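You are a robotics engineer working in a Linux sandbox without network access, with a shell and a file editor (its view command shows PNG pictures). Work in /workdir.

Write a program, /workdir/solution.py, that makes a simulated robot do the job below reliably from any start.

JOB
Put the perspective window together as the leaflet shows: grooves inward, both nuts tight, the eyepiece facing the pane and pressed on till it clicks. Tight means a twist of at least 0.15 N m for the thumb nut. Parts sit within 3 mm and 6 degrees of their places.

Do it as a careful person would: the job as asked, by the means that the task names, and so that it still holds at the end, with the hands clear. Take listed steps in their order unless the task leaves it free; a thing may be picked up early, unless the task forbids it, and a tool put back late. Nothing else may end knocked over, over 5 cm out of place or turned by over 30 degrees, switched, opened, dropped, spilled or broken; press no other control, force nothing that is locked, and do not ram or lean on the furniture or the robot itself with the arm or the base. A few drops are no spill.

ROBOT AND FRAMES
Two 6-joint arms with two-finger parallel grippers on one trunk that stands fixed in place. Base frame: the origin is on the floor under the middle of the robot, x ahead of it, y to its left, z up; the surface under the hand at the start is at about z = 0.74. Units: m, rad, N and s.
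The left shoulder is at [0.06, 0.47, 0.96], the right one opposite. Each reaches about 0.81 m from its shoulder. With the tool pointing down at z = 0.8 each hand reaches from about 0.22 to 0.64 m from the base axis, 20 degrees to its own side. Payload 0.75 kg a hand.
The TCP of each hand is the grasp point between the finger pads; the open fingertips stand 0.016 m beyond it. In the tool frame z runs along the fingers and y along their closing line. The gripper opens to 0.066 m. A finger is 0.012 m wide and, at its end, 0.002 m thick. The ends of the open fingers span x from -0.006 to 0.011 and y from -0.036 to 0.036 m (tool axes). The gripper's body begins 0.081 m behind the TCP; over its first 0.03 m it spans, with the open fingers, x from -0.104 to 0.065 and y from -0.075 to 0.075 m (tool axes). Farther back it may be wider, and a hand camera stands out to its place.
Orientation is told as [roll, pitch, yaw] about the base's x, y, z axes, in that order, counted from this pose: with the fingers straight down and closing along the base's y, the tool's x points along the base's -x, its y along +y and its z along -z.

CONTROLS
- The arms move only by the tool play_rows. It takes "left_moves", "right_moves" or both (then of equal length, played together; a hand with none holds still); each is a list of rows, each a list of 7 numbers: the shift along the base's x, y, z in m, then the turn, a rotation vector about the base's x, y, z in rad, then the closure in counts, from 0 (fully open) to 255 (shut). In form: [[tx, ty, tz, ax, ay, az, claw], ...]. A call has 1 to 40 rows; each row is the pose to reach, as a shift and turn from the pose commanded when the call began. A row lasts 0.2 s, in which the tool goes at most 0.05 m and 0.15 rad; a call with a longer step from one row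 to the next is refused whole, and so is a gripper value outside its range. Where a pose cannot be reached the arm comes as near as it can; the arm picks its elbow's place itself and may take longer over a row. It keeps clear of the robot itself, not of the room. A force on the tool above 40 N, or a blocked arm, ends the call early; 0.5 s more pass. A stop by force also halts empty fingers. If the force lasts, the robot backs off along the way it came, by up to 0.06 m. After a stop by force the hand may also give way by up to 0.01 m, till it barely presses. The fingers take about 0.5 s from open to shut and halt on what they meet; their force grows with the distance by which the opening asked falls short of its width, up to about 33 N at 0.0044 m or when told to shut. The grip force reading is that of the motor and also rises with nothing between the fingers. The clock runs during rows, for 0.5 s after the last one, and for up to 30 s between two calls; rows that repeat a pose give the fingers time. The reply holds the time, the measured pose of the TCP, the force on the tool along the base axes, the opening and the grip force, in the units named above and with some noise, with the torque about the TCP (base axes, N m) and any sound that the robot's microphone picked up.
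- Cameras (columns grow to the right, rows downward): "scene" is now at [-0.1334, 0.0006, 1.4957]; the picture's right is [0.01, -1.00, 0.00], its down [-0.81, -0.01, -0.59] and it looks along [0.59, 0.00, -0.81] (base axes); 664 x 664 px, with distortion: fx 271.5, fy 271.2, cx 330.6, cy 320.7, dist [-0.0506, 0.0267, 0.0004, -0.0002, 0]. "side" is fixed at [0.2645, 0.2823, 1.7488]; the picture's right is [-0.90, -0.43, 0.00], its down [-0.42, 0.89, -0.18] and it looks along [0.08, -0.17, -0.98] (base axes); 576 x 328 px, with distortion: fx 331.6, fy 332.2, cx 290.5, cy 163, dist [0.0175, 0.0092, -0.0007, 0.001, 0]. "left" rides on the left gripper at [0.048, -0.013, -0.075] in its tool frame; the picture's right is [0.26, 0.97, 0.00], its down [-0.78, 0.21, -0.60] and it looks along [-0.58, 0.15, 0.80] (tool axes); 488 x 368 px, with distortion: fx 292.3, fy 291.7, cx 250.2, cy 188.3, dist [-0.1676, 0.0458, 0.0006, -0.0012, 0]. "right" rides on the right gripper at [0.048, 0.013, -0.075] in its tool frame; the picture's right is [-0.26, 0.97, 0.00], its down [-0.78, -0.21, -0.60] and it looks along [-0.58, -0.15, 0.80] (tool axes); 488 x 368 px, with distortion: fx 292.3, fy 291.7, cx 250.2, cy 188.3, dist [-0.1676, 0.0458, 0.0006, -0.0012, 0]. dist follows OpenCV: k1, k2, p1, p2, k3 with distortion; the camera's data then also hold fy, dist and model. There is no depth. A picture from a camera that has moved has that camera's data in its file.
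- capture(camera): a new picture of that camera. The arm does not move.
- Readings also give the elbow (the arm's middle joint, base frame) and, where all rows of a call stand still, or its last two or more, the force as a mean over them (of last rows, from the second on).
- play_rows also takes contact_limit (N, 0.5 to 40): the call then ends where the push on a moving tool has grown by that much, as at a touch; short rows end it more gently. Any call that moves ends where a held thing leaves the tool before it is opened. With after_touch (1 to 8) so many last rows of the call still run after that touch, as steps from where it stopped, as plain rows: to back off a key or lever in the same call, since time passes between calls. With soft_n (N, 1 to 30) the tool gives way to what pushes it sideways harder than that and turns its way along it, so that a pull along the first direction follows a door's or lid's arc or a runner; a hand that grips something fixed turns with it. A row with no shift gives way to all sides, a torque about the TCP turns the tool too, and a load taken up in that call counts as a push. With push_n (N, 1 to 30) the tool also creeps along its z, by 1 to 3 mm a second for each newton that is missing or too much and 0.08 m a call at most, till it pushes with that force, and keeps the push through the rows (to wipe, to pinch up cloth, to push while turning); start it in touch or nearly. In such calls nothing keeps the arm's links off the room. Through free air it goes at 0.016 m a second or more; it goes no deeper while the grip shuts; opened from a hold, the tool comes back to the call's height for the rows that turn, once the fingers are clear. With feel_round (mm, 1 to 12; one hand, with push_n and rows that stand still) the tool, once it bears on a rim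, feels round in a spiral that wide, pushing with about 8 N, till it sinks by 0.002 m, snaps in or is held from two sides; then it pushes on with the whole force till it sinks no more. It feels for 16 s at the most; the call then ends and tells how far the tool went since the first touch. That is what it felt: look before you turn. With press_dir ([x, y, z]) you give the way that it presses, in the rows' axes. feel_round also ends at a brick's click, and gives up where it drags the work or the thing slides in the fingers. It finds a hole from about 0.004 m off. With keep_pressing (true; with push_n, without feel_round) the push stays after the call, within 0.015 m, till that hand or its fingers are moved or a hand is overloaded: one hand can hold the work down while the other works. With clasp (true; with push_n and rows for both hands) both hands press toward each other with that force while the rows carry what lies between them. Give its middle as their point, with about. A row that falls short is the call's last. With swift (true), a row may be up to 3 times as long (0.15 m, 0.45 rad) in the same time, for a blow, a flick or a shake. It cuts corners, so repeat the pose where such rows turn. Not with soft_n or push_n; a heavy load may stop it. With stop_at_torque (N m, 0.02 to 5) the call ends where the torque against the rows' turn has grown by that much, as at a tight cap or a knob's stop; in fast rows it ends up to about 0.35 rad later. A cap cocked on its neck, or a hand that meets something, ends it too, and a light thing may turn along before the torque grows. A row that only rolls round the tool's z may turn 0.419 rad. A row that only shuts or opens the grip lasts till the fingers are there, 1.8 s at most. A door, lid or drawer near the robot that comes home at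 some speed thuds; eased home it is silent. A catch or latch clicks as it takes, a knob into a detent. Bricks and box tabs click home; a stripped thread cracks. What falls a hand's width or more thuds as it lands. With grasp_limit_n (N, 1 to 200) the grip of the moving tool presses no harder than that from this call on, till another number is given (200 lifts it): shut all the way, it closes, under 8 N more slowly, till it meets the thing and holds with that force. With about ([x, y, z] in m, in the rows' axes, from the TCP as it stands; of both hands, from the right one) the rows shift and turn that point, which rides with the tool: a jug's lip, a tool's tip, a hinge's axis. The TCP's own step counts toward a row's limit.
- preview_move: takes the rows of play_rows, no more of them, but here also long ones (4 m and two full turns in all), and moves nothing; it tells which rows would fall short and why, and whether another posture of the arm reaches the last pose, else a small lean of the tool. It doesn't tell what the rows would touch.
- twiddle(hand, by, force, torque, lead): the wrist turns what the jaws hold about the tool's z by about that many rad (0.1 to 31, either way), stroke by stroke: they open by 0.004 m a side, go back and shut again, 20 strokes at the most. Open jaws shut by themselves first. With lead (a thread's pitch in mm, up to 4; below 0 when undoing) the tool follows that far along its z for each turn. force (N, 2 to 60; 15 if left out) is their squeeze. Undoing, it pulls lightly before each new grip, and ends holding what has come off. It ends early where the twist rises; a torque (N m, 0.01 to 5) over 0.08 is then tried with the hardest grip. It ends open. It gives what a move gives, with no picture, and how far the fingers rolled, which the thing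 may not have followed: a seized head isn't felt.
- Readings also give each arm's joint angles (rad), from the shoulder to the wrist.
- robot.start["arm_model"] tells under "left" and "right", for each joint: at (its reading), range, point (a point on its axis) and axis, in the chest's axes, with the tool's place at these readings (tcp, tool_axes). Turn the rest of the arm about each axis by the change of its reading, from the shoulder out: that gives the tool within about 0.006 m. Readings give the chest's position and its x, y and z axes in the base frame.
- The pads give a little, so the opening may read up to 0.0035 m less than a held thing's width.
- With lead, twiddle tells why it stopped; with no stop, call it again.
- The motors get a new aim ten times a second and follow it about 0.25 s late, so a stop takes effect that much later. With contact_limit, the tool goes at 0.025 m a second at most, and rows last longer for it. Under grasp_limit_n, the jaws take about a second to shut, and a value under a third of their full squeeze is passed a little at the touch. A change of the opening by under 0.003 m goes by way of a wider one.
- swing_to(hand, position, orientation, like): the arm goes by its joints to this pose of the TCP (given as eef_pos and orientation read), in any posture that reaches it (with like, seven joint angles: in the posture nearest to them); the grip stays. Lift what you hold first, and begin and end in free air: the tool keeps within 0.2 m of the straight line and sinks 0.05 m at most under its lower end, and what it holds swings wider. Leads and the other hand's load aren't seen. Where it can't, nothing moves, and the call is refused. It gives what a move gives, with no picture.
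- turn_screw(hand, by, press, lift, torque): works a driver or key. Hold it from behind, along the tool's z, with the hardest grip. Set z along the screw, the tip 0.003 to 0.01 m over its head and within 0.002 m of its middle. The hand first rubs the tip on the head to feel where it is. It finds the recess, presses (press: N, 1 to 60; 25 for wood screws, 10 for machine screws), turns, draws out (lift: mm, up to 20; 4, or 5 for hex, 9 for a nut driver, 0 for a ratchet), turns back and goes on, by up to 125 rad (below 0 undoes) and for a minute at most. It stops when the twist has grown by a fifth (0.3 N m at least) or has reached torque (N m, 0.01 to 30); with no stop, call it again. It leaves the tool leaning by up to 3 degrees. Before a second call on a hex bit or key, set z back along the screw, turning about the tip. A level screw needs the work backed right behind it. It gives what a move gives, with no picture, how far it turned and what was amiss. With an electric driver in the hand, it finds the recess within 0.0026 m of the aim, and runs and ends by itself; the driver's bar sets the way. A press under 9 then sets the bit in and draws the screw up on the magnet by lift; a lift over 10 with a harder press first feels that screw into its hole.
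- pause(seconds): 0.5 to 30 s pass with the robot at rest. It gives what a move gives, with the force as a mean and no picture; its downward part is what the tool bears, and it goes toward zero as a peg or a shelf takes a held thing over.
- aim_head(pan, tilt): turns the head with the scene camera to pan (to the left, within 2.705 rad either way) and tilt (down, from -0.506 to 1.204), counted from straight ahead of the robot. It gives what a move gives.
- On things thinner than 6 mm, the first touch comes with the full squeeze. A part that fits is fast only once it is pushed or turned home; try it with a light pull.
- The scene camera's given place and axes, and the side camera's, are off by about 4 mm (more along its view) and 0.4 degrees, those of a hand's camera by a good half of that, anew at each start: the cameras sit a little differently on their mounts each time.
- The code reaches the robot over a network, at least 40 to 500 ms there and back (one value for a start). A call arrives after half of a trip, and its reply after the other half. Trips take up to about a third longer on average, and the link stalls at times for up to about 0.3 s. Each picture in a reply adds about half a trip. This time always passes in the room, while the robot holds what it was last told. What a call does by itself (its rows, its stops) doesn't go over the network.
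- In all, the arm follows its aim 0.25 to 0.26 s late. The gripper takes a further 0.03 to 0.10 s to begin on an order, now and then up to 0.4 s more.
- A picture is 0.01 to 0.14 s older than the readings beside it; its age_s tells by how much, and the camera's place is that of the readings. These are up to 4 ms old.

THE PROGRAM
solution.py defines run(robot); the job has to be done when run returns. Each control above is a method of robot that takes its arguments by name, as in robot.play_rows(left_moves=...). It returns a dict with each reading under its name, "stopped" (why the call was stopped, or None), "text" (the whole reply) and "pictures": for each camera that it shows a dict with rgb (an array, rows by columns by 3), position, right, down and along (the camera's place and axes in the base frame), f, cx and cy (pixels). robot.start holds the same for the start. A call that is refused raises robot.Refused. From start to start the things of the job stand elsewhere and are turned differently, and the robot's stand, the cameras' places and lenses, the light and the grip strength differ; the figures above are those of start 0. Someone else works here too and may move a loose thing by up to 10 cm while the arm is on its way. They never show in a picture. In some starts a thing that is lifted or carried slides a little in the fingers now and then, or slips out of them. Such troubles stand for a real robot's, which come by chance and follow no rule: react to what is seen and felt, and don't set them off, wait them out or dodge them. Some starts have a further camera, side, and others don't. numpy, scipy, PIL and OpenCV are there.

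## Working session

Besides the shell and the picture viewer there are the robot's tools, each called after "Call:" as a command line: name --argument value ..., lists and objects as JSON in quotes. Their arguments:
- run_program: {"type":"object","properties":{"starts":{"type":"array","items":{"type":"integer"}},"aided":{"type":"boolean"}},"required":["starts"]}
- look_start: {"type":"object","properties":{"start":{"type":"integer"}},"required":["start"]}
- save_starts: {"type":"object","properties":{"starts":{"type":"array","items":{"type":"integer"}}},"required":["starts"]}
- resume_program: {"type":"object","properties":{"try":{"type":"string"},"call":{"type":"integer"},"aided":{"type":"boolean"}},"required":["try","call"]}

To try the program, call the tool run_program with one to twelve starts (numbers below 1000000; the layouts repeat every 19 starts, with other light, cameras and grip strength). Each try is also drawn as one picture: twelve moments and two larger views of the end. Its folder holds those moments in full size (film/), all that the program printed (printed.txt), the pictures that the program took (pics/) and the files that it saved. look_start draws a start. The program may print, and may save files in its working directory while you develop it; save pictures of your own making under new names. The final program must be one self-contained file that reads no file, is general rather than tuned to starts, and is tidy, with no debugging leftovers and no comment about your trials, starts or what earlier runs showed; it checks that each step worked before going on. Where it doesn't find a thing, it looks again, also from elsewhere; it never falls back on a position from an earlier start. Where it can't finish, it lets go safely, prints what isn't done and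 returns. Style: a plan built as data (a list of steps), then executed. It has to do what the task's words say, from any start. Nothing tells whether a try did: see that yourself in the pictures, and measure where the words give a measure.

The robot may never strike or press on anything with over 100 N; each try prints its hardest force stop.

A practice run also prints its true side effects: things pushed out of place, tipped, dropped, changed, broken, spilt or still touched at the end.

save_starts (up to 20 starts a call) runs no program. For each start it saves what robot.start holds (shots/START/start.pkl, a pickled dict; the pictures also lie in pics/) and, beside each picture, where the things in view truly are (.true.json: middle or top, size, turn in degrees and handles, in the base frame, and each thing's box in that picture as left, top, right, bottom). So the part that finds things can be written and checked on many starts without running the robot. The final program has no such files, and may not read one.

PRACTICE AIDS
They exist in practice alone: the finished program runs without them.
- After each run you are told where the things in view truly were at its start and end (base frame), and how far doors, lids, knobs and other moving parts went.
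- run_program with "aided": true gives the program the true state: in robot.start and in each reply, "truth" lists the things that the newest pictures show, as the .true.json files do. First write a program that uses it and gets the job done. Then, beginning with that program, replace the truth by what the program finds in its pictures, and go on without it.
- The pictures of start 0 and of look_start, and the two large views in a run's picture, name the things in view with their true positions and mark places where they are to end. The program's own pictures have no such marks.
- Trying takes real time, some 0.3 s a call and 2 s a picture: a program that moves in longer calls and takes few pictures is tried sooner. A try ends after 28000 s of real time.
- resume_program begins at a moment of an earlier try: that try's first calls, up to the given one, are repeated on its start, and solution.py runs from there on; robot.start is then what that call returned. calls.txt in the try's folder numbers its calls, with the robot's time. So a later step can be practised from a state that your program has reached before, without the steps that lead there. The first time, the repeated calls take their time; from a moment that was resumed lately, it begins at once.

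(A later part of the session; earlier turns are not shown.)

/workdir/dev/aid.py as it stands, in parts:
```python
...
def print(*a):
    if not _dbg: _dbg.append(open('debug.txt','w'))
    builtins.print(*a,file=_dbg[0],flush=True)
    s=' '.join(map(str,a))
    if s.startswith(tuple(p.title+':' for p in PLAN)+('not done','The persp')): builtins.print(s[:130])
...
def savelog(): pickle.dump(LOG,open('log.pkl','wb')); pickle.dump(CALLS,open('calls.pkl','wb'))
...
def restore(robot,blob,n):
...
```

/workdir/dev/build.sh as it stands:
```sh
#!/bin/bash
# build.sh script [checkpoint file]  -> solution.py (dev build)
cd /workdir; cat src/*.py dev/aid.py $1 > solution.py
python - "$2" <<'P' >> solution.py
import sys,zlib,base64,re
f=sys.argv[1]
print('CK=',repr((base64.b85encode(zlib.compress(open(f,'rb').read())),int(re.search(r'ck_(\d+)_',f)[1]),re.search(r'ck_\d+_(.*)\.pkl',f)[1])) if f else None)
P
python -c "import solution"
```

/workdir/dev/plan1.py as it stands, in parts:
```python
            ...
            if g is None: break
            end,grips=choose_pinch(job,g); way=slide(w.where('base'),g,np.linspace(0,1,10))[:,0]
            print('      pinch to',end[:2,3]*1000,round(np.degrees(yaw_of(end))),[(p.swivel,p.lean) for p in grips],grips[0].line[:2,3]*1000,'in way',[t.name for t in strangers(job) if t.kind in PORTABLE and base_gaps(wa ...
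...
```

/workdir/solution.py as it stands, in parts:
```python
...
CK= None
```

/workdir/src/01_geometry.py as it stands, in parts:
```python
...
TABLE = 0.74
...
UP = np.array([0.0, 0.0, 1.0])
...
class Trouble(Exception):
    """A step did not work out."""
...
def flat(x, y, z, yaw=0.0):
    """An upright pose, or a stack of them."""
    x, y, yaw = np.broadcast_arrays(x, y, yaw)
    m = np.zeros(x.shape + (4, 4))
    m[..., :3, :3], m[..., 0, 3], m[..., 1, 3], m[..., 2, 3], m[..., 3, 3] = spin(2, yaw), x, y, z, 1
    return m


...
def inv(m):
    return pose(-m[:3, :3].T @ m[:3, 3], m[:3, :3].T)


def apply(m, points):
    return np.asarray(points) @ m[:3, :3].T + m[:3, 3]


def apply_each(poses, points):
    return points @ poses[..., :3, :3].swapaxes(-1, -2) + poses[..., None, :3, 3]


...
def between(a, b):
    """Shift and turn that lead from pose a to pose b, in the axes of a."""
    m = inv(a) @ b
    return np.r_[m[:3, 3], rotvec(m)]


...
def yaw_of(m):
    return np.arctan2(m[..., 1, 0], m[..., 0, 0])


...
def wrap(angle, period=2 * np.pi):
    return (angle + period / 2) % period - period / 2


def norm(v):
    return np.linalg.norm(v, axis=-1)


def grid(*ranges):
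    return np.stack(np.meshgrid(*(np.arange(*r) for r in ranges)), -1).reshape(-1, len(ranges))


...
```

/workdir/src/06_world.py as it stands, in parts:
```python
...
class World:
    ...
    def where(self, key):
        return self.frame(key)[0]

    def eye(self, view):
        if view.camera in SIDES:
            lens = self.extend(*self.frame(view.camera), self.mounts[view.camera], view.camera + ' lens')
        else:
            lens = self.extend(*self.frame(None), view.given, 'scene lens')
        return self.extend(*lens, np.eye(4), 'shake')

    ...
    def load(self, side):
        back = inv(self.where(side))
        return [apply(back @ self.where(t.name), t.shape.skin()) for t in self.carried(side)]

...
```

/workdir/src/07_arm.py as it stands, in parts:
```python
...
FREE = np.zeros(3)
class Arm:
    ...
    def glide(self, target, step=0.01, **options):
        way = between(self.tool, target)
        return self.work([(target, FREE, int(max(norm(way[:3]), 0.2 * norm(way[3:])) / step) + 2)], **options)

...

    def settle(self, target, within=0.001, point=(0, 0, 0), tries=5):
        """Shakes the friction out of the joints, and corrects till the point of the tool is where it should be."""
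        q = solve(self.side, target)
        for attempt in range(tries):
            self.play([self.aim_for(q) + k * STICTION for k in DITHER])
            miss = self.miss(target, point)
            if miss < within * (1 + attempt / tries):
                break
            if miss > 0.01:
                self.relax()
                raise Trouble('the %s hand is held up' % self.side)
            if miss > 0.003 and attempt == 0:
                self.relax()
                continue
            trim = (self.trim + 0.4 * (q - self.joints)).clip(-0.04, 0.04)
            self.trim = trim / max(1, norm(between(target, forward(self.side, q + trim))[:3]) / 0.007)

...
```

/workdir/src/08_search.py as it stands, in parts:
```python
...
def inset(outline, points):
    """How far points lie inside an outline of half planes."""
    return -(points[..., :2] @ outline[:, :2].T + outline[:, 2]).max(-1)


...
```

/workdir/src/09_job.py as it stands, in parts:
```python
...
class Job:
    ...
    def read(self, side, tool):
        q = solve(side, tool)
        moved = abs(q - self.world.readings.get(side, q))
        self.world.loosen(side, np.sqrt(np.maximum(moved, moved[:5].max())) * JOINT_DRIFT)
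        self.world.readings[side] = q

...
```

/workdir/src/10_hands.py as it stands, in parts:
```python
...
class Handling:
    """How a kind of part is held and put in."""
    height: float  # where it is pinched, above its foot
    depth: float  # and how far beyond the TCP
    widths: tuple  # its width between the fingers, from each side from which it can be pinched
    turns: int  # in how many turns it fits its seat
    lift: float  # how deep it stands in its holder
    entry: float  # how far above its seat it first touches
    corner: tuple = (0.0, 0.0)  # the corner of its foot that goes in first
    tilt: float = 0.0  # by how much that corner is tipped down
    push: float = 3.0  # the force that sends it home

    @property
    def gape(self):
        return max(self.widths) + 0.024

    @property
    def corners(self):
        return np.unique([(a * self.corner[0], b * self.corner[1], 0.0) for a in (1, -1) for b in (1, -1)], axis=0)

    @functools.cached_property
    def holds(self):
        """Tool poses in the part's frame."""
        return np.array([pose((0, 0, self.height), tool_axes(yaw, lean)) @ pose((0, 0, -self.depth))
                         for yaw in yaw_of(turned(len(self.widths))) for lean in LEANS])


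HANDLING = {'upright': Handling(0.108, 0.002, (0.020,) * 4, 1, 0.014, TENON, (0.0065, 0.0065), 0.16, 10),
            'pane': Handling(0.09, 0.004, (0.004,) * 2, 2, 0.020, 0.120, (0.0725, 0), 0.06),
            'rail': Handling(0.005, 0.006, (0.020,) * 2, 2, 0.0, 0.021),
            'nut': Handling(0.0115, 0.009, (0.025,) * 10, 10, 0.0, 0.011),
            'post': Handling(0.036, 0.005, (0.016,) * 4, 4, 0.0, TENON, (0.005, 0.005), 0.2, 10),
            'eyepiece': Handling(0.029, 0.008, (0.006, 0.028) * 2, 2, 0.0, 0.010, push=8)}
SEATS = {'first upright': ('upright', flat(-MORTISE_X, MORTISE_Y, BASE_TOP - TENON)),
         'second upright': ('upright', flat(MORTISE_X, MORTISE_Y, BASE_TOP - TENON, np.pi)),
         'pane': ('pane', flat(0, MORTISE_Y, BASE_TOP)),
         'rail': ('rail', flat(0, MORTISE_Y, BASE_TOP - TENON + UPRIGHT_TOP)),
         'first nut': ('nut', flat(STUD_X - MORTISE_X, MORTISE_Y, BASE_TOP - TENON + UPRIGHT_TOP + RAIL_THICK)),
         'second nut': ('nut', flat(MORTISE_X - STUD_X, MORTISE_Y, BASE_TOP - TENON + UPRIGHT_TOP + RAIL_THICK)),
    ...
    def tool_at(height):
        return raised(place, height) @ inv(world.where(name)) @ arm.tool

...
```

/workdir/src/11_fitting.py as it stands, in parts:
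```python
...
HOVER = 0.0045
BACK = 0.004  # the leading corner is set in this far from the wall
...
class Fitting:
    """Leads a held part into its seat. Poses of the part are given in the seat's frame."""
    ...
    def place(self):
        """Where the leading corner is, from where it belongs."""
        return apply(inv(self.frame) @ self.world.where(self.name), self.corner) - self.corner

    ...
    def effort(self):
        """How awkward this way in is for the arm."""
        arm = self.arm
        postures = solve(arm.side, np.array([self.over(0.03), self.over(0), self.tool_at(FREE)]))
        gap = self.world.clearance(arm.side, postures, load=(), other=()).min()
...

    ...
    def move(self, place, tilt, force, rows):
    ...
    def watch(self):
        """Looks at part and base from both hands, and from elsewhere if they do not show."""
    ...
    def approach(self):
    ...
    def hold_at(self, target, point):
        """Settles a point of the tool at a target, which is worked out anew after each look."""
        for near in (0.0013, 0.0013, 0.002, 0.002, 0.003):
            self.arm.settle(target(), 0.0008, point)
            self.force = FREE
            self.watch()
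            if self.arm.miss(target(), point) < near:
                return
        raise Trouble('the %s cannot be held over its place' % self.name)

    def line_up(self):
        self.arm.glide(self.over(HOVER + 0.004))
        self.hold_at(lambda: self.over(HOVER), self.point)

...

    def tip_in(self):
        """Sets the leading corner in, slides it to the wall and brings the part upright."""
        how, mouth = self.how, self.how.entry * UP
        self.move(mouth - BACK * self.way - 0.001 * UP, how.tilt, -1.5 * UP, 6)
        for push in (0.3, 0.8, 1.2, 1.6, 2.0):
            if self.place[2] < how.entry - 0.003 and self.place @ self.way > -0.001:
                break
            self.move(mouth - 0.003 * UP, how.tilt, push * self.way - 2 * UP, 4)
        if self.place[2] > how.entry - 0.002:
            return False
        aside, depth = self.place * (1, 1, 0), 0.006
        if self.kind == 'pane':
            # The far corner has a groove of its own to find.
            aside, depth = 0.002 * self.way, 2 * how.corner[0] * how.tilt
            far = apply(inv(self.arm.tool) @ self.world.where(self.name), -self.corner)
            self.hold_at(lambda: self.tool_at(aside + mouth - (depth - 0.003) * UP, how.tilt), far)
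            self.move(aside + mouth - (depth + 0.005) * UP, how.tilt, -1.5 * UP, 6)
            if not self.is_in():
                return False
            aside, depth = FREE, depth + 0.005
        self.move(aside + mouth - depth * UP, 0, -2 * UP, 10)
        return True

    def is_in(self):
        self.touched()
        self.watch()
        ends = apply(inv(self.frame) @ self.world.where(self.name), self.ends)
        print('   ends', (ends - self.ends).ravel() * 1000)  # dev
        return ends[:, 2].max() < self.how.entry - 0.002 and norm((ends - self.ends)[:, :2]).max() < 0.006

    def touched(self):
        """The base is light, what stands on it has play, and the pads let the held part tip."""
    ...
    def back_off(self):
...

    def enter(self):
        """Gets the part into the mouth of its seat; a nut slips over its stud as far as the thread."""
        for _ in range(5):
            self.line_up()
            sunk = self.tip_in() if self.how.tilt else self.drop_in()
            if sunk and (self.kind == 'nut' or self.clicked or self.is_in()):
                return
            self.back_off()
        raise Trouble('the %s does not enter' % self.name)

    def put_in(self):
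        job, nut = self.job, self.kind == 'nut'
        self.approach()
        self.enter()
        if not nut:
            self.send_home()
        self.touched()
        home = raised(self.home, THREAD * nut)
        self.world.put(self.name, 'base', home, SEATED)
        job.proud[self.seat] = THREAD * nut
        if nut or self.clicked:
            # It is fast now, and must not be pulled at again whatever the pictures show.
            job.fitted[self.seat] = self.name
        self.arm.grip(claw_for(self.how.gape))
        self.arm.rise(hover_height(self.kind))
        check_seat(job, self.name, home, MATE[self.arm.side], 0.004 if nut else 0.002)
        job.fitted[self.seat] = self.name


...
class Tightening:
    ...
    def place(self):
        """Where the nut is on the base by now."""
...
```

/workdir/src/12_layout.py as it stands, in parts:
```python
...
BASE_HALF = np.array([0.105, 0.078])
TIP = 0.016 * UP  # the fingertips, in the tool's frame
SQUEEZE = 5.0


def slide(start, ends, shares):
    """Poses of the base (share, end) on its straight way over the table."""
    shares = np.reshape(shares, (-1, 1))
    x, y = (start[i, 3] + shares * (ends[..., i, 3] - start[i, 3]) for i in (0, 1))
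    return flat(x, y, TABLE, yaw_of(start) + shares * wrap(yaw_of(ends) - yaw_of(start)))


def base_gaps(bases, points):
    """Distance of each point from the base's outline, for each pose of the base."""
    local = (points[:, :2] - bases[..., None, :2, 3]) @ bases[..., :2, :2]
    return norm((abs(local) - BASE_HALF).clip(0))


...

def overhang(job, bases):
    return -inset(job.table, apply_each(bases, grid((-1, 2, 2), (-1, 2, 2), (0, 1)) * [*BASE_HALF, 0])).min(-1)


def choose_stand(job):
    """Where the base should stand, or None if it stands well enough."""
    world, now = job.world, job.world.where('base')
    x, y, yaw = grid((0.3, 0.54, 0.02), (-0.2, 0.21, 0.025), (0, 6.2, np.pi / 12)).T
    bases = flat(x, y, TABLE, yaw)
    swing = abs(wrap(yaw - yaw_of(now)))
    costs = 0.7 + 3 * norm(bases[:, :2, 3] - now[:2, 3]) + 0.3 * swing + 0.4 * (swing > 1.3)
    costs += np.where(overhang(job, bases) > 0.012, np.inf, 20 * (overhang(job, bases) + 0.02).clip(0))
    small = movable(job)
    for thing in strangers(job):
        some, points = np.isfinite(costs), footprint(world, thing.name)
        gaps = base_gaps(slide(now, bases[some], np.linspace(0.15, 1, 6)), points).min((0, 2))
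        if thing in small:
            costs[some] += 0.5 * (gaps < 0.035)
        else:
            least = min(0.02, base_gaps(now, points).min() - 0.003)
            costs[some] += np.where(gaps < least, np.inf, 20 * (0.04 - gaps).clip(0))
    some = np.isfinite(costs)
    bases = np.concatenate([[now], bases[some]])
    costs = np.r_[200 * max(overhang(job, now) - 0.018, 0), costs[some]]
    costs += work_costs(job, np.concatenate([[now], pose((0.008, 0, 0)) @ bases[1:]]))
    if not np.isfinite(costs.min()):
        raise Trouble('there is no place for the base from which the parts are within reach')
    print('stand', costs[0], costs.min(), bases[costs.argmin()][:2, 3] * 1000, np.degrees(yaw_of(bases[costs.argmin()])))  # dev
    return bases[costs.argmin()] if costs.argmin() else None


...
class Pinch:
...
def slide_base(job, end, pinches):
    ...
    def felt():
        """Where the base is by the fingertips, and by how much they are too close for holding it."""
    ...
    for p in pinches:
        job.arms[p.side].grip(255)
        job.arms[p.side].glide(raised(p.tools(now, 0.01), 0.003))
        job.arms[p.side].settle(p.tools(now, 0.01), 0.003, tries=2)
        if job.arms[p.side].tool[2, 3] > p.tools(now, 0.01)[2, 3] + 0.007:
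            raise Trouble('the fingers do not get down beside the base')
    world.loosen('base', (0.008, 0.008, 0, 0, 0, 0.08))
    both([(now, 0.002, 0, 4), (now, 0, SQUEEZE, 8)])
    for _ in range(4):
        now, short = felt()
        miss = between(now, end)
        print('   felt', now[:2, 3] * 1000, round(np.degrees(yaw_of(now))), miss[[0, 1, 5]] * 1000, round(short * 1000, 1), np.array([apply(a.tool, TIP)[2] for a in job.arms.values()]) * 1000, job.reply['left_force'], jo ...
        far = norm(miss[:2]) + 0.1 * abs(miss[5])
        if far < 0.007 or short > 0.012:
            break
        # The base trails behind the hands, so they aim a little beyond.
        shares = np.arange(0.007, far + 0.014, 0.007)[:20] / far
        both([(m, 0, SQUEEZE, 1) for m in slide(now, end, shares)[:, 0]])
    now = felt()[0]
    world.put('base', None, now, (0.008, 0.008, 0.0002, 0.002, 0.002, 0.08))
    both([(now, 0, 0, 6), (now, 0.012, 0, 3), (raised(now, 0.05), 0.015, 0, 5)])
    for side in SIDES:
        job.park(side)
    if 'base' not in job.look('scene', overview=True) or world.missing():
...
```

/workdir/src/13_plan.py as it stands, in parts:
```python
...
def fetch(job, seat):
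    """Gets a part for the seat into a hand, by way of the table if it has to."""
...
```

```bash
cd /workdir
cp -r src bak/src_1545
cat > dev/x17.py <<'E'
def variant(F,bw,bs,deep,steps,hover=HOVER):
    how,mouth=F.how,F.how.entry*UP
    shut=(inv(F.frame)@F.arm.tool)[:3,1]; k=np.argmax(abs(shut[:2])); sg=np.sign(F.way)
    strong=np.eye(3)[k]*sg; weak=np.eye(3)[1-k]*sg
    start=-bw*weak-bs*strong
    over=lambda g:F.tool_at((how.entry+g)*UP+start,how.tilt)
    F.arm.glide(over(hover+0.004)); F.hold_at(lambda:over(hover),F.point)
    F.move(mouth+start-F.drift-0.001*UP,how.tilt,-1.5*UP,6)
    F.drift=(F.drift+0.6*(F.place-start)*(1,1,0)).clip(-0.0025,0.0025)
    n=0
    for fw,fs,N in steps:
        if F.place[2]<how.entry-0.0035: break
        n+=1; F.move(mouth-deep*UP,how.tilt,fw*weak+fs*strong-N*UP,4)
    z=F.place[2]; F.touched(); F.watch(); p=F.place
    print('RESULT',z<how.entry-0.0035,n,f'z {z*1000:.1f} weak {p@weak*1000:.1f} strong {p@strong*1000:.1f} lean',(inv(F.world.where(F.name))@F.arm.tool)[:3,2]*100)
    F.back_off()
VAR={'asym light':(.0015,.004,.002,[(.3,.3,1),(.5,.8,1),(.7,1.3,1),(.7,1.3,2.5),(.9,1.6,1),(.9,1.6,2.5)]),
     'light':(.0028,.0028,.002,[(.3,.2,1),(.6,.4,.5),(.9,.7,.5),(.9,.7,2),(1.2,1.1,0),(1.2,1.1,2)]),
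     'asym':(.0015,.004,.003,[(.2,.3,2),(.4,.8,2),(.6,1.2,2),(.8,1.6,2),(1,2,2)]),
     'old':(.0028,.0028,.003,[(p*.707,p*.707,2) for p in (.3,.8,1.2,1.6,2)])}
def run(robot):
  try:
    job=restore(robot,*CK[:2]); job.failures=Counter(); seat='first upright'; kind,place=SEATS[seat]
    name,how=fetch(job,seat),HANDLING[kind]
    F=min([Fitting(job,name,seat,place,c) for c in how.corners],key=lambda w:w.effort()); F.approach()
    for v in ['asym light','light','asym']*3+['old']*2:
        print('VARIANT',v,round(F.effort(),2))
        try: variant(F,*VAR[v])
        except Trouble as e: print('TROUBLE',e); break
  finally: savelog()
E
dev/build.sh dev/x17.py runs/038_start147/ck_32_2.pkl
```

```text
(no output)
```

Call:
resume_program --try "038_start147" --call 32 --aided true

```text
start 147: the program ran to its end; ended at 399 s after 158 calls; force stops 0; side effects: pw side1 is still touched; picture: runs/039_start147/film.png
truly, at the start (base frame, m): window base middle [0.466, -0.087, 0.751], turned 68.0 degrees; grooved upright middle [0.512, 0.353, 0.825], turned -155.0 degrees; grooved upright middle [0.536, 0.303, 0.825], turned -155.0 degrees; grid pane middle [0.463, -0.387, 0.805], turned -98.0 degrees; top rail middle [0.343, -0.384, 0.759], turned -63.0 degrees; sight post middle [0.46, 0.143, 0.769], turned -1.0 degrees; thumb nut middle [0.354, 0.133, 0.747], turned 145.0 degrees; thumb nut middle [0.502, 0.16, 0.747], turned -121.0 degrees; eyepiece middle [0.269, -0.096, 0.76], turned -126.0 degrees; upright holder middle [0.536, 0.303, 0.751], turned -65.0 degrees; rail rest middle [0.343, -0.384, 0.747], turned -63.0 degrees; pane holder middle [0.463, -0.387, 0.753], turned -98.0 degrees; leaflet middle [0.732, 0.028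, 0.873], turned -92.0 degrees
truly, at the end (base frame, m): window base middle [0.42, -0.025, 0.751], turned 99.0 degrees; grooved upright middle [0.512, 0.353, 0.825], turned -155.0 degrees; grooved upright middle [0.394, -0.096, 0.854], turned 99.0 degrees; grid pane middle [0.463, -0.387, 0.805], turned -98.0 degrees; top rail middle [0.343, -0.384, 0.759], turned -63.0 degrees; sight post middle [0.46, 0.143, 0.769], turned -1.0 degrees; thumb nut middle [0.354, 0.133, 0.747], turned 145.0 degrees; thumb nut middle [0.502, 0.16, 0.747], turned -121.0 degrees; eyepiece middle [0.269, -0.096, 0.76], turned -126.0 degrees; pane holder middle [0.463, -0.387, 0.753], turned -98.0 degrees; rail rest middle [0.343, -0.384, 0.747], turned -63.0 degrees; leaflet middle [0.732, 0.028, 0.873], turned -92.0 degrees; upright holder middle [0.536, 0.303, 0.751], turned -65.0 degrees
```

```bash
cd /workdir; cut -c1-130 runs/039_start147/debug.txt | grep -v "^upright" | head -120
```

```text
carry upright 1 left 0.39 [-0.6  0.  -0.8]
VARIANT asym light 0.06
     at [-1.9  0.8 13.6] [101.3 116.8  -2.6] 
     at [-0.5 -0.1 13.1] [108.3 112.   -3.2] 
     at [ 0.2 -2.5 13. ] [102.8 112.   -2.9] 
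     at [ 1.1 -4.5 12.6] [ 98.9 110.   -2.9] 
     at [ 2.6 -6.  11.9] [ 92.1 104.9  -8.4] 
     at [ 2.5 -7.4 11.9] [ 89.7 105.   -2.6] 
     at [ 4.4 -8.  11.4] [ 88.2 101.   -8.3] 
RESULT False 6 z 11.4 weak -4.4 strong 1.6 lean [-48.2  -4.3 -87.5]
VARIANT light 0.15
     at [-2.5  2.5 13.7] [107.6 118.9  -1.7] 
     at [-0.7  1.6 13.5] [114.1 116.   -1.9] 
     at [ 2.7 -0.7 10.3] [111.6 103.1  -1.1] 
RESULT True 2 z 10.3 weak 0.7 strong -0.5 lean [-47.9  -3.6 -87.7]
VARIANT asym 0.2
     at [-2.7  5.  14.2] [105.4 118.4   2.9] 
     at [-3.9  3.9 14.2] [110.2 115.2 -12.3] 
     at [-3.8 -0.9 14.1] [101.6 121.4 -10.1] 
     at [-1.  -2.3 13.4] [103.7 115.7   0.6] 
     at [-0.  -4.7 12.8] [ 95.2 112.7   0.8] 
     at [ 2.5 -7.1 11.9] [ 87.8 106.7  -9.5] 
RESULT False 5 z 11.9 weak -5.8 strong 1.3 lean [-38.1  -8.8 -92. ]
VARIANT asym light 0.99
   MOVED base [ -0.  -15.1  -0.   -0.1  -0.1   4.9] 0.3 0.83
     at [-1.1  3.8 13.8] [107.1 118.4  -0.6] 
     at [ 1.9  0.3 10.5] [111.8 104.4 -10. ] 
     at [ 2.5 -1.7  8.5] [109.6 104.7   0.1] 
RESULT True 2 z 8.5 weak 0.3 strong -0.5 lean [-36.3  -2.7 -93.2]
VARIANT light 15.66
     at [-2.3  1.7 13.4] [105.6 119.3   3.1] 
     at [-1.2 -0.5 13.4] [107.4 118.4  -0.8] 
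     at [-1.8 -1.4 13.4] [110.2 117.5  -0.5] 
     at [-1.  -1.7 13.2] [107.2 119.5   4.2] 
     at [ 5.  -1.8  6.6] [105.6  96.4  -1.3] 
RESULT True 4 z 6.6 weak -0.4 strong -0.5 lean [-30.5  -3.6 -95.2]
VARIANT asym 15.7
     at [-1.7  4.5 13.5] [108.4 120.6  -0.7] 
     at [-0.1  2.8 13.1] [112.  113.7  -0.6] 
     at [ 3.5 -0.6  7.2] [110.1  99.7  -3.8] 
RESULT True 2 z 7.2 weak -0.2 strong -0.5 lean [-28.  -2. -96.]
VARIANT asym light 15.66
TROUBLE a move is out of reach
```

```bash
cd /workdir && cat > dev/x17.py <<'E'
def variant(F,bw,bs,deep,N,hover=HOVER):
    how,mouth=F.how,F.how.entry*UP
    shut=(inv(F.frame)@F.arm.tool)[:3,1]; k=np.argmax(abs(shut[:2])); sg=np.sign(F.way)
    strong=np.eye(3)[k]*sg; weak=np.eye(3)[1-k]*sg
    start=-bw*weak-bs*strong
    over=lambda g:F.tool_at((how.entry+g)*UP+start,how.tilt)
    F.arm.glide(over(hover+0.004)); F.hold_at(lambda:over(hover),F.point)
    F.move(mouth+start-0.001*UP,how.tilt,-1.5*UP,6)
    n=0; fw=fs=0
    for _ in range(8):
        if F.place[2]<how.entry-0.0035: break
        arrived=F.place@weak>0.0012
        fw+=0.1 if arrived else 0.35; fs+=0.35*arrived
        n+=1; F.move(mouth-deep*UP-(0 if arrived else 0.002)*strong,how.tilt,fw*weak+fs*strong-N*UP,4)
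        if fs>1.5: break
    z=F.place[2]; F.touched(); F.watch(); p=F.place
    print('RESULT',z<how.entry-0.0035,n,f'z {z*1000:.1f} weak {p@weak*1000:.1f} strong {p@strong*1000:.1f} lean',(inv(F.world.where(F.name))@F.arm.tool)[:3,2]*100,'axis',k,sg)
    F.back_off()
VAR={'light':(.0025,.003,.002,1),'heavy':(.0025,.003,.003,2)}
def run(robot):
  try:
    job=restore(robot,*CK[:2]); job.failures=Counter(); seat='first upright'; kind,place=SEATS[seat]
    name,how=fetch(job,seat),HANDLING[kind]
    F=min([Fitting(job,name,seat,place,c) for c in how.corners],key=lambda w:w.effort()); F.approach()
    for v in ['light','heavy']*4:
        print('VARIANT',v,round(F.effort(),2))
        try: variant(F,*VAR[v])
        except Trouble as e: print('TROUBLE',e); break
  finally: savelog()
E
dev/build.sh dev/x17.py runs/038_start147/ck_32_2.pkl
```

```text
(no output)
```

Call:
resume_program --try "038_start147" --call 32 --aided false

```text
start 147: the program ran to its end; ended at 309 s after 98 calls; force stops 0; side effects: pw side1 is still touched; picture: runs/040_start147/film.png
truly, at the start (base frame, m): window base middle [0.466, -0.087, 0.751], turned 68.0 degrees; grooved upright middle [0.512, 0.353, 0.825], turned -155.0 degrees; grooved upright middle [0.536, 0.303, 0.825], turned -155.0 degrees; grid pane middle [0.463, -0.387, 0.805], turned -98.0 degrees; top rail middle [0.343, -0.384, 0.759], turned -63.0 degrees; sight post middle [0.46, 0.143, 0.769], turned -1.0 degrees; thumb nut middle [0.354, 0.133, 0.747], turned 145.0 degrees; thumb nut middle [0.502, 0.16, 0.747], turned -121.0 degrees; eyepiece middle [0.269, -0.096, 0.76], turned -126.0 degrees; upright holder middle [0.536, 0.303, 0.751], turned -65.0 degrees; rail rest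 middle [0.343, -0.384, 0.747], turned -63.0 degrees; pane holder middle [0.463, -0.387, 0.753], turned -98.0 degrees; leaflet middle [0.732, 0.028, 0.873], turned -92.0 degrees
truly, at the end (base frame, m): window base middle [0.408, -0.037, 0.751], turned 97.0 degrees; grooved upright middle [0.512, 0.353, 0.825], turned -155.0 degrees; grooved upright middle [0.376, -0.103, 0.843], turned 96.0 degrees; grid pane middle [0.463, -0.387, 0.805], turned -98.0 degrees; top rail middle [0.343, -0.384, 0.759], turned -63.0 degrees; sight post middle [0.46, 0.143, 0.769], turned -1.0 degrees; thumb nut middle [0.354, 0.133, 0.747], turned 145.0 degrees; thumb nut middle [0.502, 0.16, 0.747], turned -121.0 degrees; eyepiece middle [0.269, -0.096, 0.76], turned -126.0 degrees; pane holder middle [0.463, -0.387, 0.753], turned -98.0 degrees; rail rest middle [0.343, -0.384, 0.747], turned -63.0 degrees; leaflet middle [0.732, 0.028, 0.873], turned -92.0 degrees; upright holder middle [0.535, 0.303, 0.751], turned -65.0 degrees
```

```bash
cd /workdir; cut -c1-130 runs/040_start147/debug.txt | grep -v "^upright" | head -120; dev/build.sh dev/x17.py runs/036_start122/ck_63_2.pkl
```

```text
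carry upright 1 left 0.39 [-0.6  0.  -0.8]
VARIANT light 0.07
     at [-3.1  1.1 13.8] [108.1 117.5   0.7] 
     at [-0.9  0.9 13.4] [112.  114.6  -2.3] 
     at [ 0.1  0.1 13.2] [107.3 114.5  -1.4] 
     at [ 0.7  0.3 13.1] [111.7 112.8   5. ] 
     at [ 1.8 -0.2 12.7] [108.1 109.6  -0.9] 
     at [ 2.4 -1.  12.7] [104.  102.3 -12.4] 
     at [ 1.6 -2.9 12.6] [ 99.9 105.4  -9.5] 
     at [ 1.6 -3.7 12.3] [ 96.1 105.3 -11.4] 
     at [ 2.2 -4.4 12. ] [ 98.2 104.6  -3.2] 
RESULT False 8 z 12.0 weak -2.7 strong -0.2 lean [-53.   -3.7 -84.7] axis 1 [ 1. -1.  0.]
VARIANT heavy 0.11
     at [-1.5  0.8 13.5] [105.  116.2  -1.3] 
     at [-1.3  0.5 13.3] [109.7 120.2   0.4] 
     at [-0.2  0.1 13. ] [111.2 115.6   8.4] 
     at [ 0.8  0.3 13.1] [105.1 111.1  -7.2] 
     at [ 0.9  0.4 13. ] [109.8 111.4   2.5] 
     at [ 0.9 -0.1 13. ] [105.  111.2  -3.2] 
     at [ 2.2 -0.3 12.6] [101.  106.1  -7.4] 
     at [ 3.3 -1.6 12.4] [102.8  99.1 -10.7] 
     at [ 4.3 -4.6 11.7] [ 93.6  99.2 -11.6] 
RESULT False 8 z 11.7 weak -2.0 strong -0.1 lean [-44.1  -8.1 -89.4] axis 1 [ 1. -1.  0.]
VARIANT light 1.17
     at [-2.1  3.4 13.8] [112.3 112.7  -0.4] 
     at [-2.4  2.8 13.6] [109.7 119.6  -6.8] 
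     at [ 0.7  2.3 13.2] [109.5 111.7  -1.5] 
     at [ 4.8  1.3 10.9] [113.8  99.8  -3.4] 
     at [ 4.5 -0.6  8.8] [111.9  96.    1.3] 
RESULT True 4 z 8.8 weak 0.3 strong -0.5 lean [-35.2  -2.9 -93.5] axis 1 [ 1. -1.  0.]
VARIANT heavy 15.7
     at [-2.8  2.1 13.5] [110.4 116.8   0.1] 
     at [-2.1  1.9 13.4] [106.9 120.7  -6.8] 
     at [-0.7  1.4 13.2] [108.4 116.9  -0.4] 
     at [ 1.1  0.8 12.9] [108.5 109.8  -3.6] 
     at [ 1.1  0.1 12.7] [106.5 110.    0.2] 
     at [ 3.  -1.1 12.2] [103.7 105.   -0.5] 
     at [ 4.2 -1.8 12. ] [102.   97.9  -5.1] 
     at [ 4.4 -3.1 11.7] [97.4 96.9 -8.3] 
     at [ 7.7 -6.8 10.4] [93.3 89.3 -0.8] 
RESULT True 8 z 10.4 weak -1.3 strong 0.7 lean [-24.6  -9.4 -96.5] axis 1 [ 1. -1.  0.]
VARIANT light 15.68
TROUBLE a move is out of reach
```

Call:
resume_program --try "036_start122" --call 63 --aided true

```text
start 122: the program ran to its end; ended at 653 s after 244 calls; force stops 0; side effects: pw side1 is still touched; picture: runs/041_start122/film.png
truly, at the start (base frame, m): window base middle [0.488, 0.001, 0.751], turned -170.0 degrees; grooved upright middle [0.516, 0.338, 0.825], turned -146.0 degrees; grooved upright middle [0.547, 0.292, 0.825], turned -146.0 degrees; grid pane middle [0.447, -0.337, 0.805], turned -55.0 degrees; top rail middle [0.281, -0.2, 0.759], turned -91.0 degrees; sight post middle [0.3, 0.097, 0.769], turned -70.0 degrees; thumb nut middle [0.339, 0.5, 0.747], turned 14.0 degrees; thumb nut middle [0.432, 0.134, 0.747], turned 133.0 degrees; eyepiece middle [0.499, -0.175, 0.76], turned -48.0 degrees; upright holder middle [0.547, 0.292, 0.751], turned -56.0 degrees; rail rest middle [0.281, -0.2, 0.747], turned -91.0 degrees; pane holder middle [0.447, -0.337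, 0.753], turned -55.0 degrees
truly, at the end (base frame, m): window base middle [0.373, 0.003, 0.751], turned 143.0 degrees; grooved upright middle [0.515, 0.337, 0.825], turned -146.0 degrees; grooved upright middle [0.395, -0.086, 0.857], turned 142.0 degrees; grid pane middle [0.447, -0.337, 0.805], turned -55.0 degrees; top rail middle [0.281, -0.2, 0.759], turned -91.0 degrees; sight post middle [0.276, 0.199, 0.769], turned -45.0 degrees; thumb nut middle [0.339, 0.5, 0.747], turned 14.0 degrees; thumb nut middle [0.427, 0.2, 0.747], turned 124.0 degrees; eyepiece middle [0.499, -0.175, 0.76], turned -48.0 degrees; rail rest middle [0.281, -0.2, 0.747], turned -91.0 degrees; pane holder middle [0.447, -0.337, 0.753], turned -55.0 degrees; leaflet middle [0.79, 0.041, 0.873], turned -83.0 degrees; upright holder middle [0.545, 0.292, 0.751], turned -56.0 degrees
```

```bash
cd /workdir; cut -c1-130 runs/041_start122/debug.txt | grep -v "^upright" | head -120
```

```text
carry upright 1 left 0.38 [-0.6  0.  -0.8]
VARIANT light 0.06
     at [-2.4 -2.7 12.8] [-110.6  114.2   -1.1] 
     at [-1.7 -2.5 12.8] [-112.2  114.4    2.2] 
     at [-1.2 -2.  13.1] [-110.7  114.4    3.9] 
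     at [ 0.5  0.1 13.1] [-106.9  111.4    2.9] 
     at [3.1 0.3 9.7] [-102.3  104.     1.6] 
RESULT True 4 z 9.7 weak 0.9 strong 0.0 lean [-55.4   1.6 -83.3] axis 1 [1. 1. 0.]
VARIANT heavy 0.06
     at [-3.1 -1.7 12.8] [-107.4  115.     5.8] 
     at [-3.2 -0.9 12.6] [-107.2  119.1    6.6] 
     at [-0.  -0.6 12.3] [-108.8  113.3    4.6] 
     at [ 0.9 -0.3 12.3] [-108.9  110.3    0.6] 
     at [ 1.2  0.4 12.2] [-102.   109.     7.3] 
     at [ 2.   1.1 11.7] [-101.2  105.9    5.8] 
     at [ 2.5  2.9 11.5] [-101.7  101.3   14.4] 
     at [ 3.1  3.9 11.2] [-98.4  99.1  11.1] 
     at [ 4.2  5.3 11.1] [-89.9  96.   18.7] 
RESULT False 8 z 11.1 weak -2.5 strong 0.4 lean [-48.8   4.2 -87.2] axis 1 [1. 1. 0.]
VARIANT light 0.1
     at [-2.6 -2.2 12.7] [-110.7  113.7    0.2] 
     at [-0.9 -1.6 12.7] [-108.1  113.7    1.3] 
     at [ 3.9 -2.1  8.8] [-110.1  101.9    7.8] 
RESULT True 2 z 8.8 weak 0.7 strong -0.2 lean [-43.4   1.6 -90.1] axis 1 [1. 1. 0.]
VARIANT heavy 0.49
     at [-1.6 -2.4 12.5] [-111.9  110.4   -0. ] 
     at [-0.8 -2.1 12.6] [-107.4  114.3    6. ] 
     at [ 3.5 -0.5 11.1] [-106.7  102.3   -0.5] 
     at [ 4.1 -0.1  5.5] [-106.3   96.4    9.8] 
   MOVED upright 1 [-1.7  0.6 -0.5  1.3  8.9 -8.8] 0.53 0.62
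RESULT True 3 z 5.5 weak -1.3 strong -0.3 lean [-37.4   0.3 -92.8] axis 1 [1. 1. 0.]
VARIANT light 0.67
     at [-2.6 -0.9 12.8] [-107.   114.9    0.3] 
     at [-2.4 -0.8 12.9] [-107.   120.1    7.9] 
     at [ 3.  -0.2 11.4] [-110.7  104.3   -1.5] 
     at [ 1.3  0.6 12. ] [-108.8  109.2   -0.2] 
     at [2.2 2.6 8. ] [-107.2  104.4    5. ] 
RESULT True 4 z 8.0 weak -0.3 strong -0.2 lean [-35.2   1.4 -93.6] axis 1 [1. 1. 0.]
VARIANT heavy 0.6
     at [-3.4 -1.4 16. ] [-106.2  116.1    6.2] 
     at [-2.1 -1.6 12.5] [-106.1  117.1    8.1] 
     at [ 2.2 -0.6 11.6] [-108.8  105.3    1.4] 
     at [1.6 1.  7.3] [-104.6  102.3    7.3] 
RESULT True 3 z 7.3 weak -0.6 strong -0.4 lean [-35.1   1.6 -93.6] axis 1 [1. 1. 0.]
VARIANT light 0.53
     at [-2.6 -2.6 13.3] [-110.6  110.7    3.2] 
     at [-1.5 -2.8 13.1] [-112.4  112.9    7.4] 
     at [ 0.7 -0.6 11.6] [-104.8  108.6   -1.3] 
     at [ 2.  -0.6 10.5] [-104.   105.6   -0.9] 
     at [ 3.4 -0.5  9.6] [-109.1   95.     9.1] 
RESULT True 4 z 9.6 weak -0.3 strong -0.2 lean [-32.6   0.8 -94.5] axis 1 [1. 1. 0.]
VARIANT heavy 1.12
     at [-2.4 -0.9 12.8] [-106.1  116.7   -0.5] 
     at [-0.5 -1.5 12.6] [-110.9  115.1    5. ] 
     at [-0.1 -1.1 12.5] [-111.4  117.    -4.1] 
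     at [ 3.2 -0.9  6.8] [-111.9  101.    -1.1] 
RESULT True 3 z 6.8 weak -0.8 strong -0.6 lean [-27.6   0.1 -96.1] axis 1 [1. 1. 0.]
```

```bash
cd /workdir
python - <<'P'
from dev.ed import *
# --- tilted entry
cut('11','    def tip_in(self):','    def is_in(self):','''    def land(self):
        """Sets the leading corner into the mouth of the seat."""
        for push in (1.5, 3):
            self.move((self.how.entry - 0.001) * UP - BACK * self.way, self.how.tilt, -push * UP, 6)
            if self.place[2] < self.how.entry + 0.0003:
                return

    def tip_in(self):
        """Slides the leading corner of a tenon to one wall and then to the other, and brings the part upright.

        The part swivels between the pads under little force, so that way comes first, while no wall rubs.
        """
        how, mouth, push = self.how, self.how.entry * UP, FREE
        closing = abs((inv(self.frame) @ self.arm.tool)[:3, 1]) > 0.7
        firm, soft = np.sign(self.way) * closing, np.sign(self.way) * ~closing
        self.land()
        while self.place[2] > how.entry - 0.0035 and push @ firm < 1.3:
            if self.place @ soft < 0.0035 and push @ soft < 1.5 and not push @ firm:
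                push = push + 0.4 * soft
                self.move(mouth - 0.002 * UP - max(0.002, 0.004 + self.place @ firm) * firm, how.tilt, push - UP, 4)
            else:
                push = push + 0.35 * firm
                self.move(mouth - 0.003 * UP, how.tilt, push - 2 * UP, 4)
        if self.place[2] > how.entry - 0.0025:
            return False
        self.move(self.place * (1, 1, 0) + mouth - 0.006 * UP, 0, -2 * UP, 10)
        return True

    def thread_in(self):
        """Slides one corner of the pane into its groove, lets the other find its own and brings the pane upright."""
        how, mouth = self.how, self.how.entry * UP
        self.land()
        for push in (0.3, 0.8, 1.2, 1.6, 2.0):
            if self.place[2] < how.entry - 0.003 and self.place @ self.way > -0.001:
                break
            self.move(mouth - 0.003 * UP, how.tilt, push * self.way - 2 * UP, 4)
        if self.place[2] > how.entry - 0.002:
            return False
        level = mouth - 2 * how.corner[0] * how.tilt * UP
        far = apply(inv(self.arm.tool) @ self.world.where(self.name), -self.corner)
        self.hold_at(lambda: self.tool_at(level + 0.002 * self.way + 0.003 * UP, how.tilt), far)
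        self.move(level + 0.002 * self.way - 0.005 * UP, how.tilt, -1.5 * UP, 6)
        if not self.is_in():
            return False
        self.move(level - 0.005 * UP, 0, -2 * UP, 10)
        return True

''')
cut('11','    def enter(self):','    def put_in(self):','''    def enter(self):
        """Gets the part into the mouth of its seat; a nut slips over its stud as far as the thread."""
        way_in = self.thread_in if self.kind == 'pane' else self.tip_in if self.how.tilt else self.drop_in
        for _ in range(5):
            self.line_up()
            if not self.caught and not way_in():
                self.back_off()
            elif self.kind == 'nut' or self.caught or self.is_in():
                return
            else:
                self.back_off()
        raise Trouble('the %s does not enter' % self.name)

''')
sub('11','''            if not self.caught and not way_in():
                self.back_off()
            elif self.kind == 'nut' or self.caught or self.is_in():
                return
            else:
                self.back_off()
''','''            if (self.caught or way_in()) and (self.caught or self.is_in()):
                return
            self.back_off()
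''')
sub('11','''    @property
    def frame(self):''','''    @property
    def caught(self):
        """Whether the part has snapped on or taken its thread, and would lift its seat along."""
        return self.clicked or self.kind == 'nut' and self.place[2] < self.how.entry - 0.0028 and norm(self.place[:2]) < 0.006

    @property
    def frame(self):''')
sub('11','''            self.arm.settle(target(), 0.0008, point)
            self.force = FREE
            self.watch()
            if self.arm''','''            self.arm.settle(target(), 0.0008, point, till=lambda: self.caught)
            self.force = FREE
            self.watch()
            if self.caught or self.arm''')
sub('11','''        self.arm.glide(self.over(HOVER + 0.004))
        self.hold_at(lambda: self.over(HOVER), self.point)''','''        hover = HOVER + 0.003 * (self.kind == 'nut')
        self.arm.glide(self.over(hover + 0.004))
        self.hold_at(lambda: self.over(hover), self.point)''')
sub('07','''point=(0, 0, 0), tries=5):''','''point=(0, 0, 0), tries=5, till=lambda: False):''')
sub('07','''            if miss < within * (1 + attempt / tries):''','''            if miss < within * (1 + attempt / tries) or till():''')
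P
grep -n "inset" src/*.py | head; sed -n 1,200p src/08_search.py | grep -n "def inset" -A6
```

```text
src/07_arm.py:152:            if load and inset(self.job.table, places).min() < min(0.04, inset(self.job.table, ends).min() - 0.01):
src/08_search.py:17:def inset(outline, points):
src/08_search.py:60:        shown = self.shows[material][self.at(points)] & (within is None or inset(within, points) > 0.02)
src/08_search.py:101:        places = places[inset(table, places) > -0.012]
src/12_layout.py:53:    return -inset(job.table, apply_each(bases, grid((-1, 2, 2), (-1, 2, 2), (0, 1)) * [*BASE_HALF, 0])).min(-1)
src/12_layout.py:184:    free = (room > 0.05) & (inset(job.table, spots) > 0.035)
17:def inset(outline, points):
18-    """How far points lie inside an outline of half planes."""
19-    return -(points[..., :2] @ outline[:, :2].T + outline[:, 2]).max(-1)
20-
21-
22-class Chart:
23-    """A picture sorted into materials. What is accounted for gets covered up."""
```

```bash
cd /workdir && python - <<'P'
from dev.ed import *
sub('11','''            self.force = FREE
            self.watch()
            if self.caught or self.arm''','''            self.force = FREE
            if not self.caught:
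                self.watch()
            if self.caught or self.arm''')
cut('12','def slide(start, ends, shares):','def base_gaps(','''def overhang(job, bases):
    return -inset(job.table, apply_each(bases, grid((-1, 2, 2), (-1, 2, 2), (0, 1)) * [*BASE_HALF, 0])).min(-1)


def slide(job, start, ends, shares):
    """Poses of the base (share, end) on its way, which swerves where a corner would pass over the table's front edge."""
    shares = np.reshape(shares, (-1, 1))
    x, y = (start[i, 3] + shares * (ends[..., i, 3] - start[i, 3]) for i in (0, 1))
    yaw = yaw_of(start) + shares * wrap(yaw_of(ends) - yaw_of(start))
    allowed = np.maximum(OVERHANG, overhang(job, start) * (1 - shares))
    return flat(x + (overhang(job, flat(x, y, TABLE, yaw)) - allowed).clip(0), y, TABLE, yaw)


''')
cut('12','''def overhang(job, bases):
    return -inset(job.table, apply_each(bases, grid((-1, 2, 2), (-1, 2, 2), (0, 1)) * [*BASE_HALF, 0])).min(-1)


def choose_stand''','(job):\n    """Where the base','def choose_stand')
sub('12','SQUEEZE = 5.0\n','SQUEEZE = 5.0\nOVERHANG = 0.006\n')
sub('12','np.where(overhang(job, bases) > 0.012,','np.where(overhang(job, bases) > OVERHANG,')
s=open('src/12_layout.py').read()
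import re
s=re.sub(r'(?<!def )slide\((?!job)','slide(job, ',s); open('src/12_layout.py','w').write(s)
sub('12','''    costs = 0.7 + 3 * norm''','''    costs = 0.7 + 0.5 * job.setbacks + 3 * norm''')
sub('12','''    for _ in range(4):
        now, short = felt()
        miss = between(now, end)
''','''    far = np.inf
    for _ in range(4):
        now, short = felt()
        miss = between(now, end)
''')
sub('12','''        far = norm(miss[:2]) + 0.1 * abs(miss[5])
        if far < 0.007 or short > 0.012:
            break
''','''        before, far = far, norm(miss[:2]) + 0.1 * abs(miss[5])
        if far > max(0.025, before - 0.003):
            raise Trouble('the base does not slide')
        if far < 0.007 or short > 0.012:
            break
''')
P
grep -n "slide(" src/*.py; sed -i 's/way=slide(w.where/way=slide(job,w.where/' dev/plan1.py; dev/build.sh dev/full.py; (python dev/plan1.py 0 1 2 3 4 5 6 7 8 9 > /tmp/a.txt &  python dev/plan1.py 10 11 12 13 14 15 16 17 18 > /tmp/b.txt; wait); cat /tmp/a.txt /tmp/b.txt | tr '\n' ' ' | sed -E 's/ ([0-9]+ from)/\n\1/g' | sed -E 's/([0-9]\.[0-9]{2})[0-9]+/\1/g; s/ +/ /g'
```

```text
src/12_layout.py:13:def slide(job, start, ends, shares):
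src/12_layout.py:70:        gaps = base_gaps(slide(job, now, bases[some], np.linspace(0.15, 1, 6)), points).min((0, 2))
src/12_layout.py:114:        way, line = slide(job, now, goal, np.linspace(0, share, 5))[:, 0], turned(4)[k] @ pose((offset * BASE_HALF[k % 2], 0, 0))
src/12_layout.py:175:        both([(m, 0, SQUEEZE, 1) for m in slide(job, now, end, shares)[:, 0]])
src/12_layout.py:237:        way = slide(job, world.where('base'), goal, np.linspace(0, 1, 10))[:, 0]
src/12_layout.py:238:        tips = np.concatenate([p.tools(slide(job, way[0], end, np.linspace(0, 1, 8))[:, 0], gap) for p in pinches for gap in (0, 0.02)])
0 from [512. 25.] 81 stand inf 3.83 [340. 100.] 90.0 pinch to [340. 100.] 90 [(0, 0.15), (0, 0.15)] [0. 0.] in way ['nut 1', 'post'] 10s stand 1.98 1.98 [340. 100.] 90.0
1 from [484. -31.] 68 stand inf 2.65 [340. -25.] 90.0 pinch to [340. -25.] 90 [(-0.6, 0.35), (0, 0.15)] [0. 0.] in way ['nut 1'] 11s stand 1.35 1.35 [340. -25.] 90.00
2 from [525. -36.] -21 stand inf 5.22 [420. 50.] 90.0 pinch to [441. 32.8] 68 [(0, 0.35), (0, 0.35)] [-57.8 0. ] in way [] 7s stand 3.19 3.19 [441. 32.8] 67.80
3 from [444. 99.] -83 stand inf 4.48 [420. 50.] 90.0 pinch to [445.6 84.3] -31 [(0, 0.15), (0, 0.35)] [ -0. -42.9] in way [] 6s stand inf 4.67 [420. 50.] 90.0 pinch to [437.9 74. ] 5 [(0, 0.15), (0, 0.35)] [0. 0.] in way ['nut 1'] 13s stand inf 3.94 [420. 50.] 90.0 pinch to [445.6 66.8] 31 [(0, 0.15), (0, 0.55)] [57.8 0. ] in way [] 20s stand inf 3.41 [420. 50.] 90.0 pinch to [420. 50.] 90 [(-0.6, 0.35), (0, 0.35)] [0. 0.] in way [] 27s
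4 from [521. -43.] 123 stand inf 4.32 [380. -50.] 90.0 pinch to [380. -50.] 90 [(0, 0.35), (0.6, 0.35)] [0. 0.] in way ['nut 1', 'post', 'eyepiece'] 10s stand 2.19 2.19 [380. -50.] 90.0
5 from [459. 129.] -16 stand inf 3.36 [380. 50.] 29.99 pinch to [380. 50.] 30 [(0, 0.15), (0, 0.35)] [0. 0.] in way ['nut 1'] 9s stand 1.43 1.43 [380. 50.] 29.99
6 from [400. -13.] 96 stand 1.85 1.85 [400. -13.] 96.00
7 from [447. 43.] 48 stand 3.11 3.11 [447. 43.] 48.00
8 from [488. 1.] -170 stand inf 3.66 [380. -0.] 149.99 pinch to [380. -0.] 150 [(0, 0.35), (-0.6, 0.35)] [0. 0.] in way ['post'] 10s stand 2.34 2.34 [380. -0.] 150.00
9 from [489. -27.] -79 stand inf 3.78 [360. 25.] -90.00 pinch to [360. 25.] -90 [(0, 0.15), (0, 0.15)] [0. 0.] in way ['nut 1'] 9s stand 1.85 1.85 [360. 25.] -90.00
10 from [499. -76.] -89 stand inf 5.10 [420. -50.] 59.99 pinch to [475.3 -68.2] -44 [(0, 0.35), (-0.6, 0.35)] [0. 0.] in way ['post', 'eyepiece'] 10s stand inf 4.38 [400. -50.] 59.99 pinch to [400. -50.] 60 [(-0.6, 0.75), (0, 0.15)] [0. 0.] in way ['post'] 21s stand 1.99 1.99 [400. -50.] 60.00
11 from [446. -16.] -179 stand inf 3.41 [340. -0.] 180.0 pinch to [340. -0.] -180 [(-0.6, 0.35), (0.6, 0.35)] [-57.8 0. ] in way [] 13s stand 1.67 1.67 [340. -0.] -179.99
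12 from [526. -10.] -179 stand inf 3.72 [360. -50.] 119.99 pinch to [393.2 -42. ] 132 [(0, 0.35), (0.6, 0.35)] [0. 0.] in way ['nut 1', 'post'] 12s stand 3.08 3.08 [393.2 -42. ] 132.20
13 from [515. -78.] -90 stand inf 3.20 [380. -0.] -90.00 pinch to [380. -0.] -90 [(0.6, 0.35), (-0.6, 0.35)] [ -0. -42.9] in way [] 10s stand 1.70 1.70 [380. -0.] -90.0
14 from [466. -87.] 68 stand inf 2.76 [340. -25.] 90.0 pinch to [340. -25.] 90 [(0, 0.35), (0, 0.15)] [0. 0.] in way ['eyepiece'] 15s stand 1.63 1.63 [340. -25.] 90.00
15 from [485. -69.] 36 stand inf 2.60 [400. -0.] 45.0 pinch to [400. -0.] 45 [(0.6, 0.35), (0, 0.35)] [0. 0.] in way [] 12s stand 1.44 1.44 [400. -0.] 45.0
16 from [466. 118.] -97 stand inf 3.81 [380. 25.] -105.00 pinch to [380. 25.] -105 [(0, 0.15), (0.6, 0.35)] [0. 0.] in way ['post', 'eyepiece'] 14s stand 2.28 2.28 [380. 25.] -105.00
17 from [ 491. -102.] -78 stand inf 3.15 [320. -0.] -90.00 pinch to [320. -0.] -90 [(-0.6, 0.35), (0, 0.15)] [0. 0.] in way ['nut 1', 'eyepiece'] 15s stand 1.33 1.33 [320. -0.] -90.00
18 from [523. -36.] 79 stand inf 2.65 [380. -50.] 59.99 pinch to [380. -50.] 60 [(0, 0.35), (0, 0.15)] [0. 0.] in way ['eyepiece'] 13s stand 1.38 1.38 [380. -50.] 60.00 
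```

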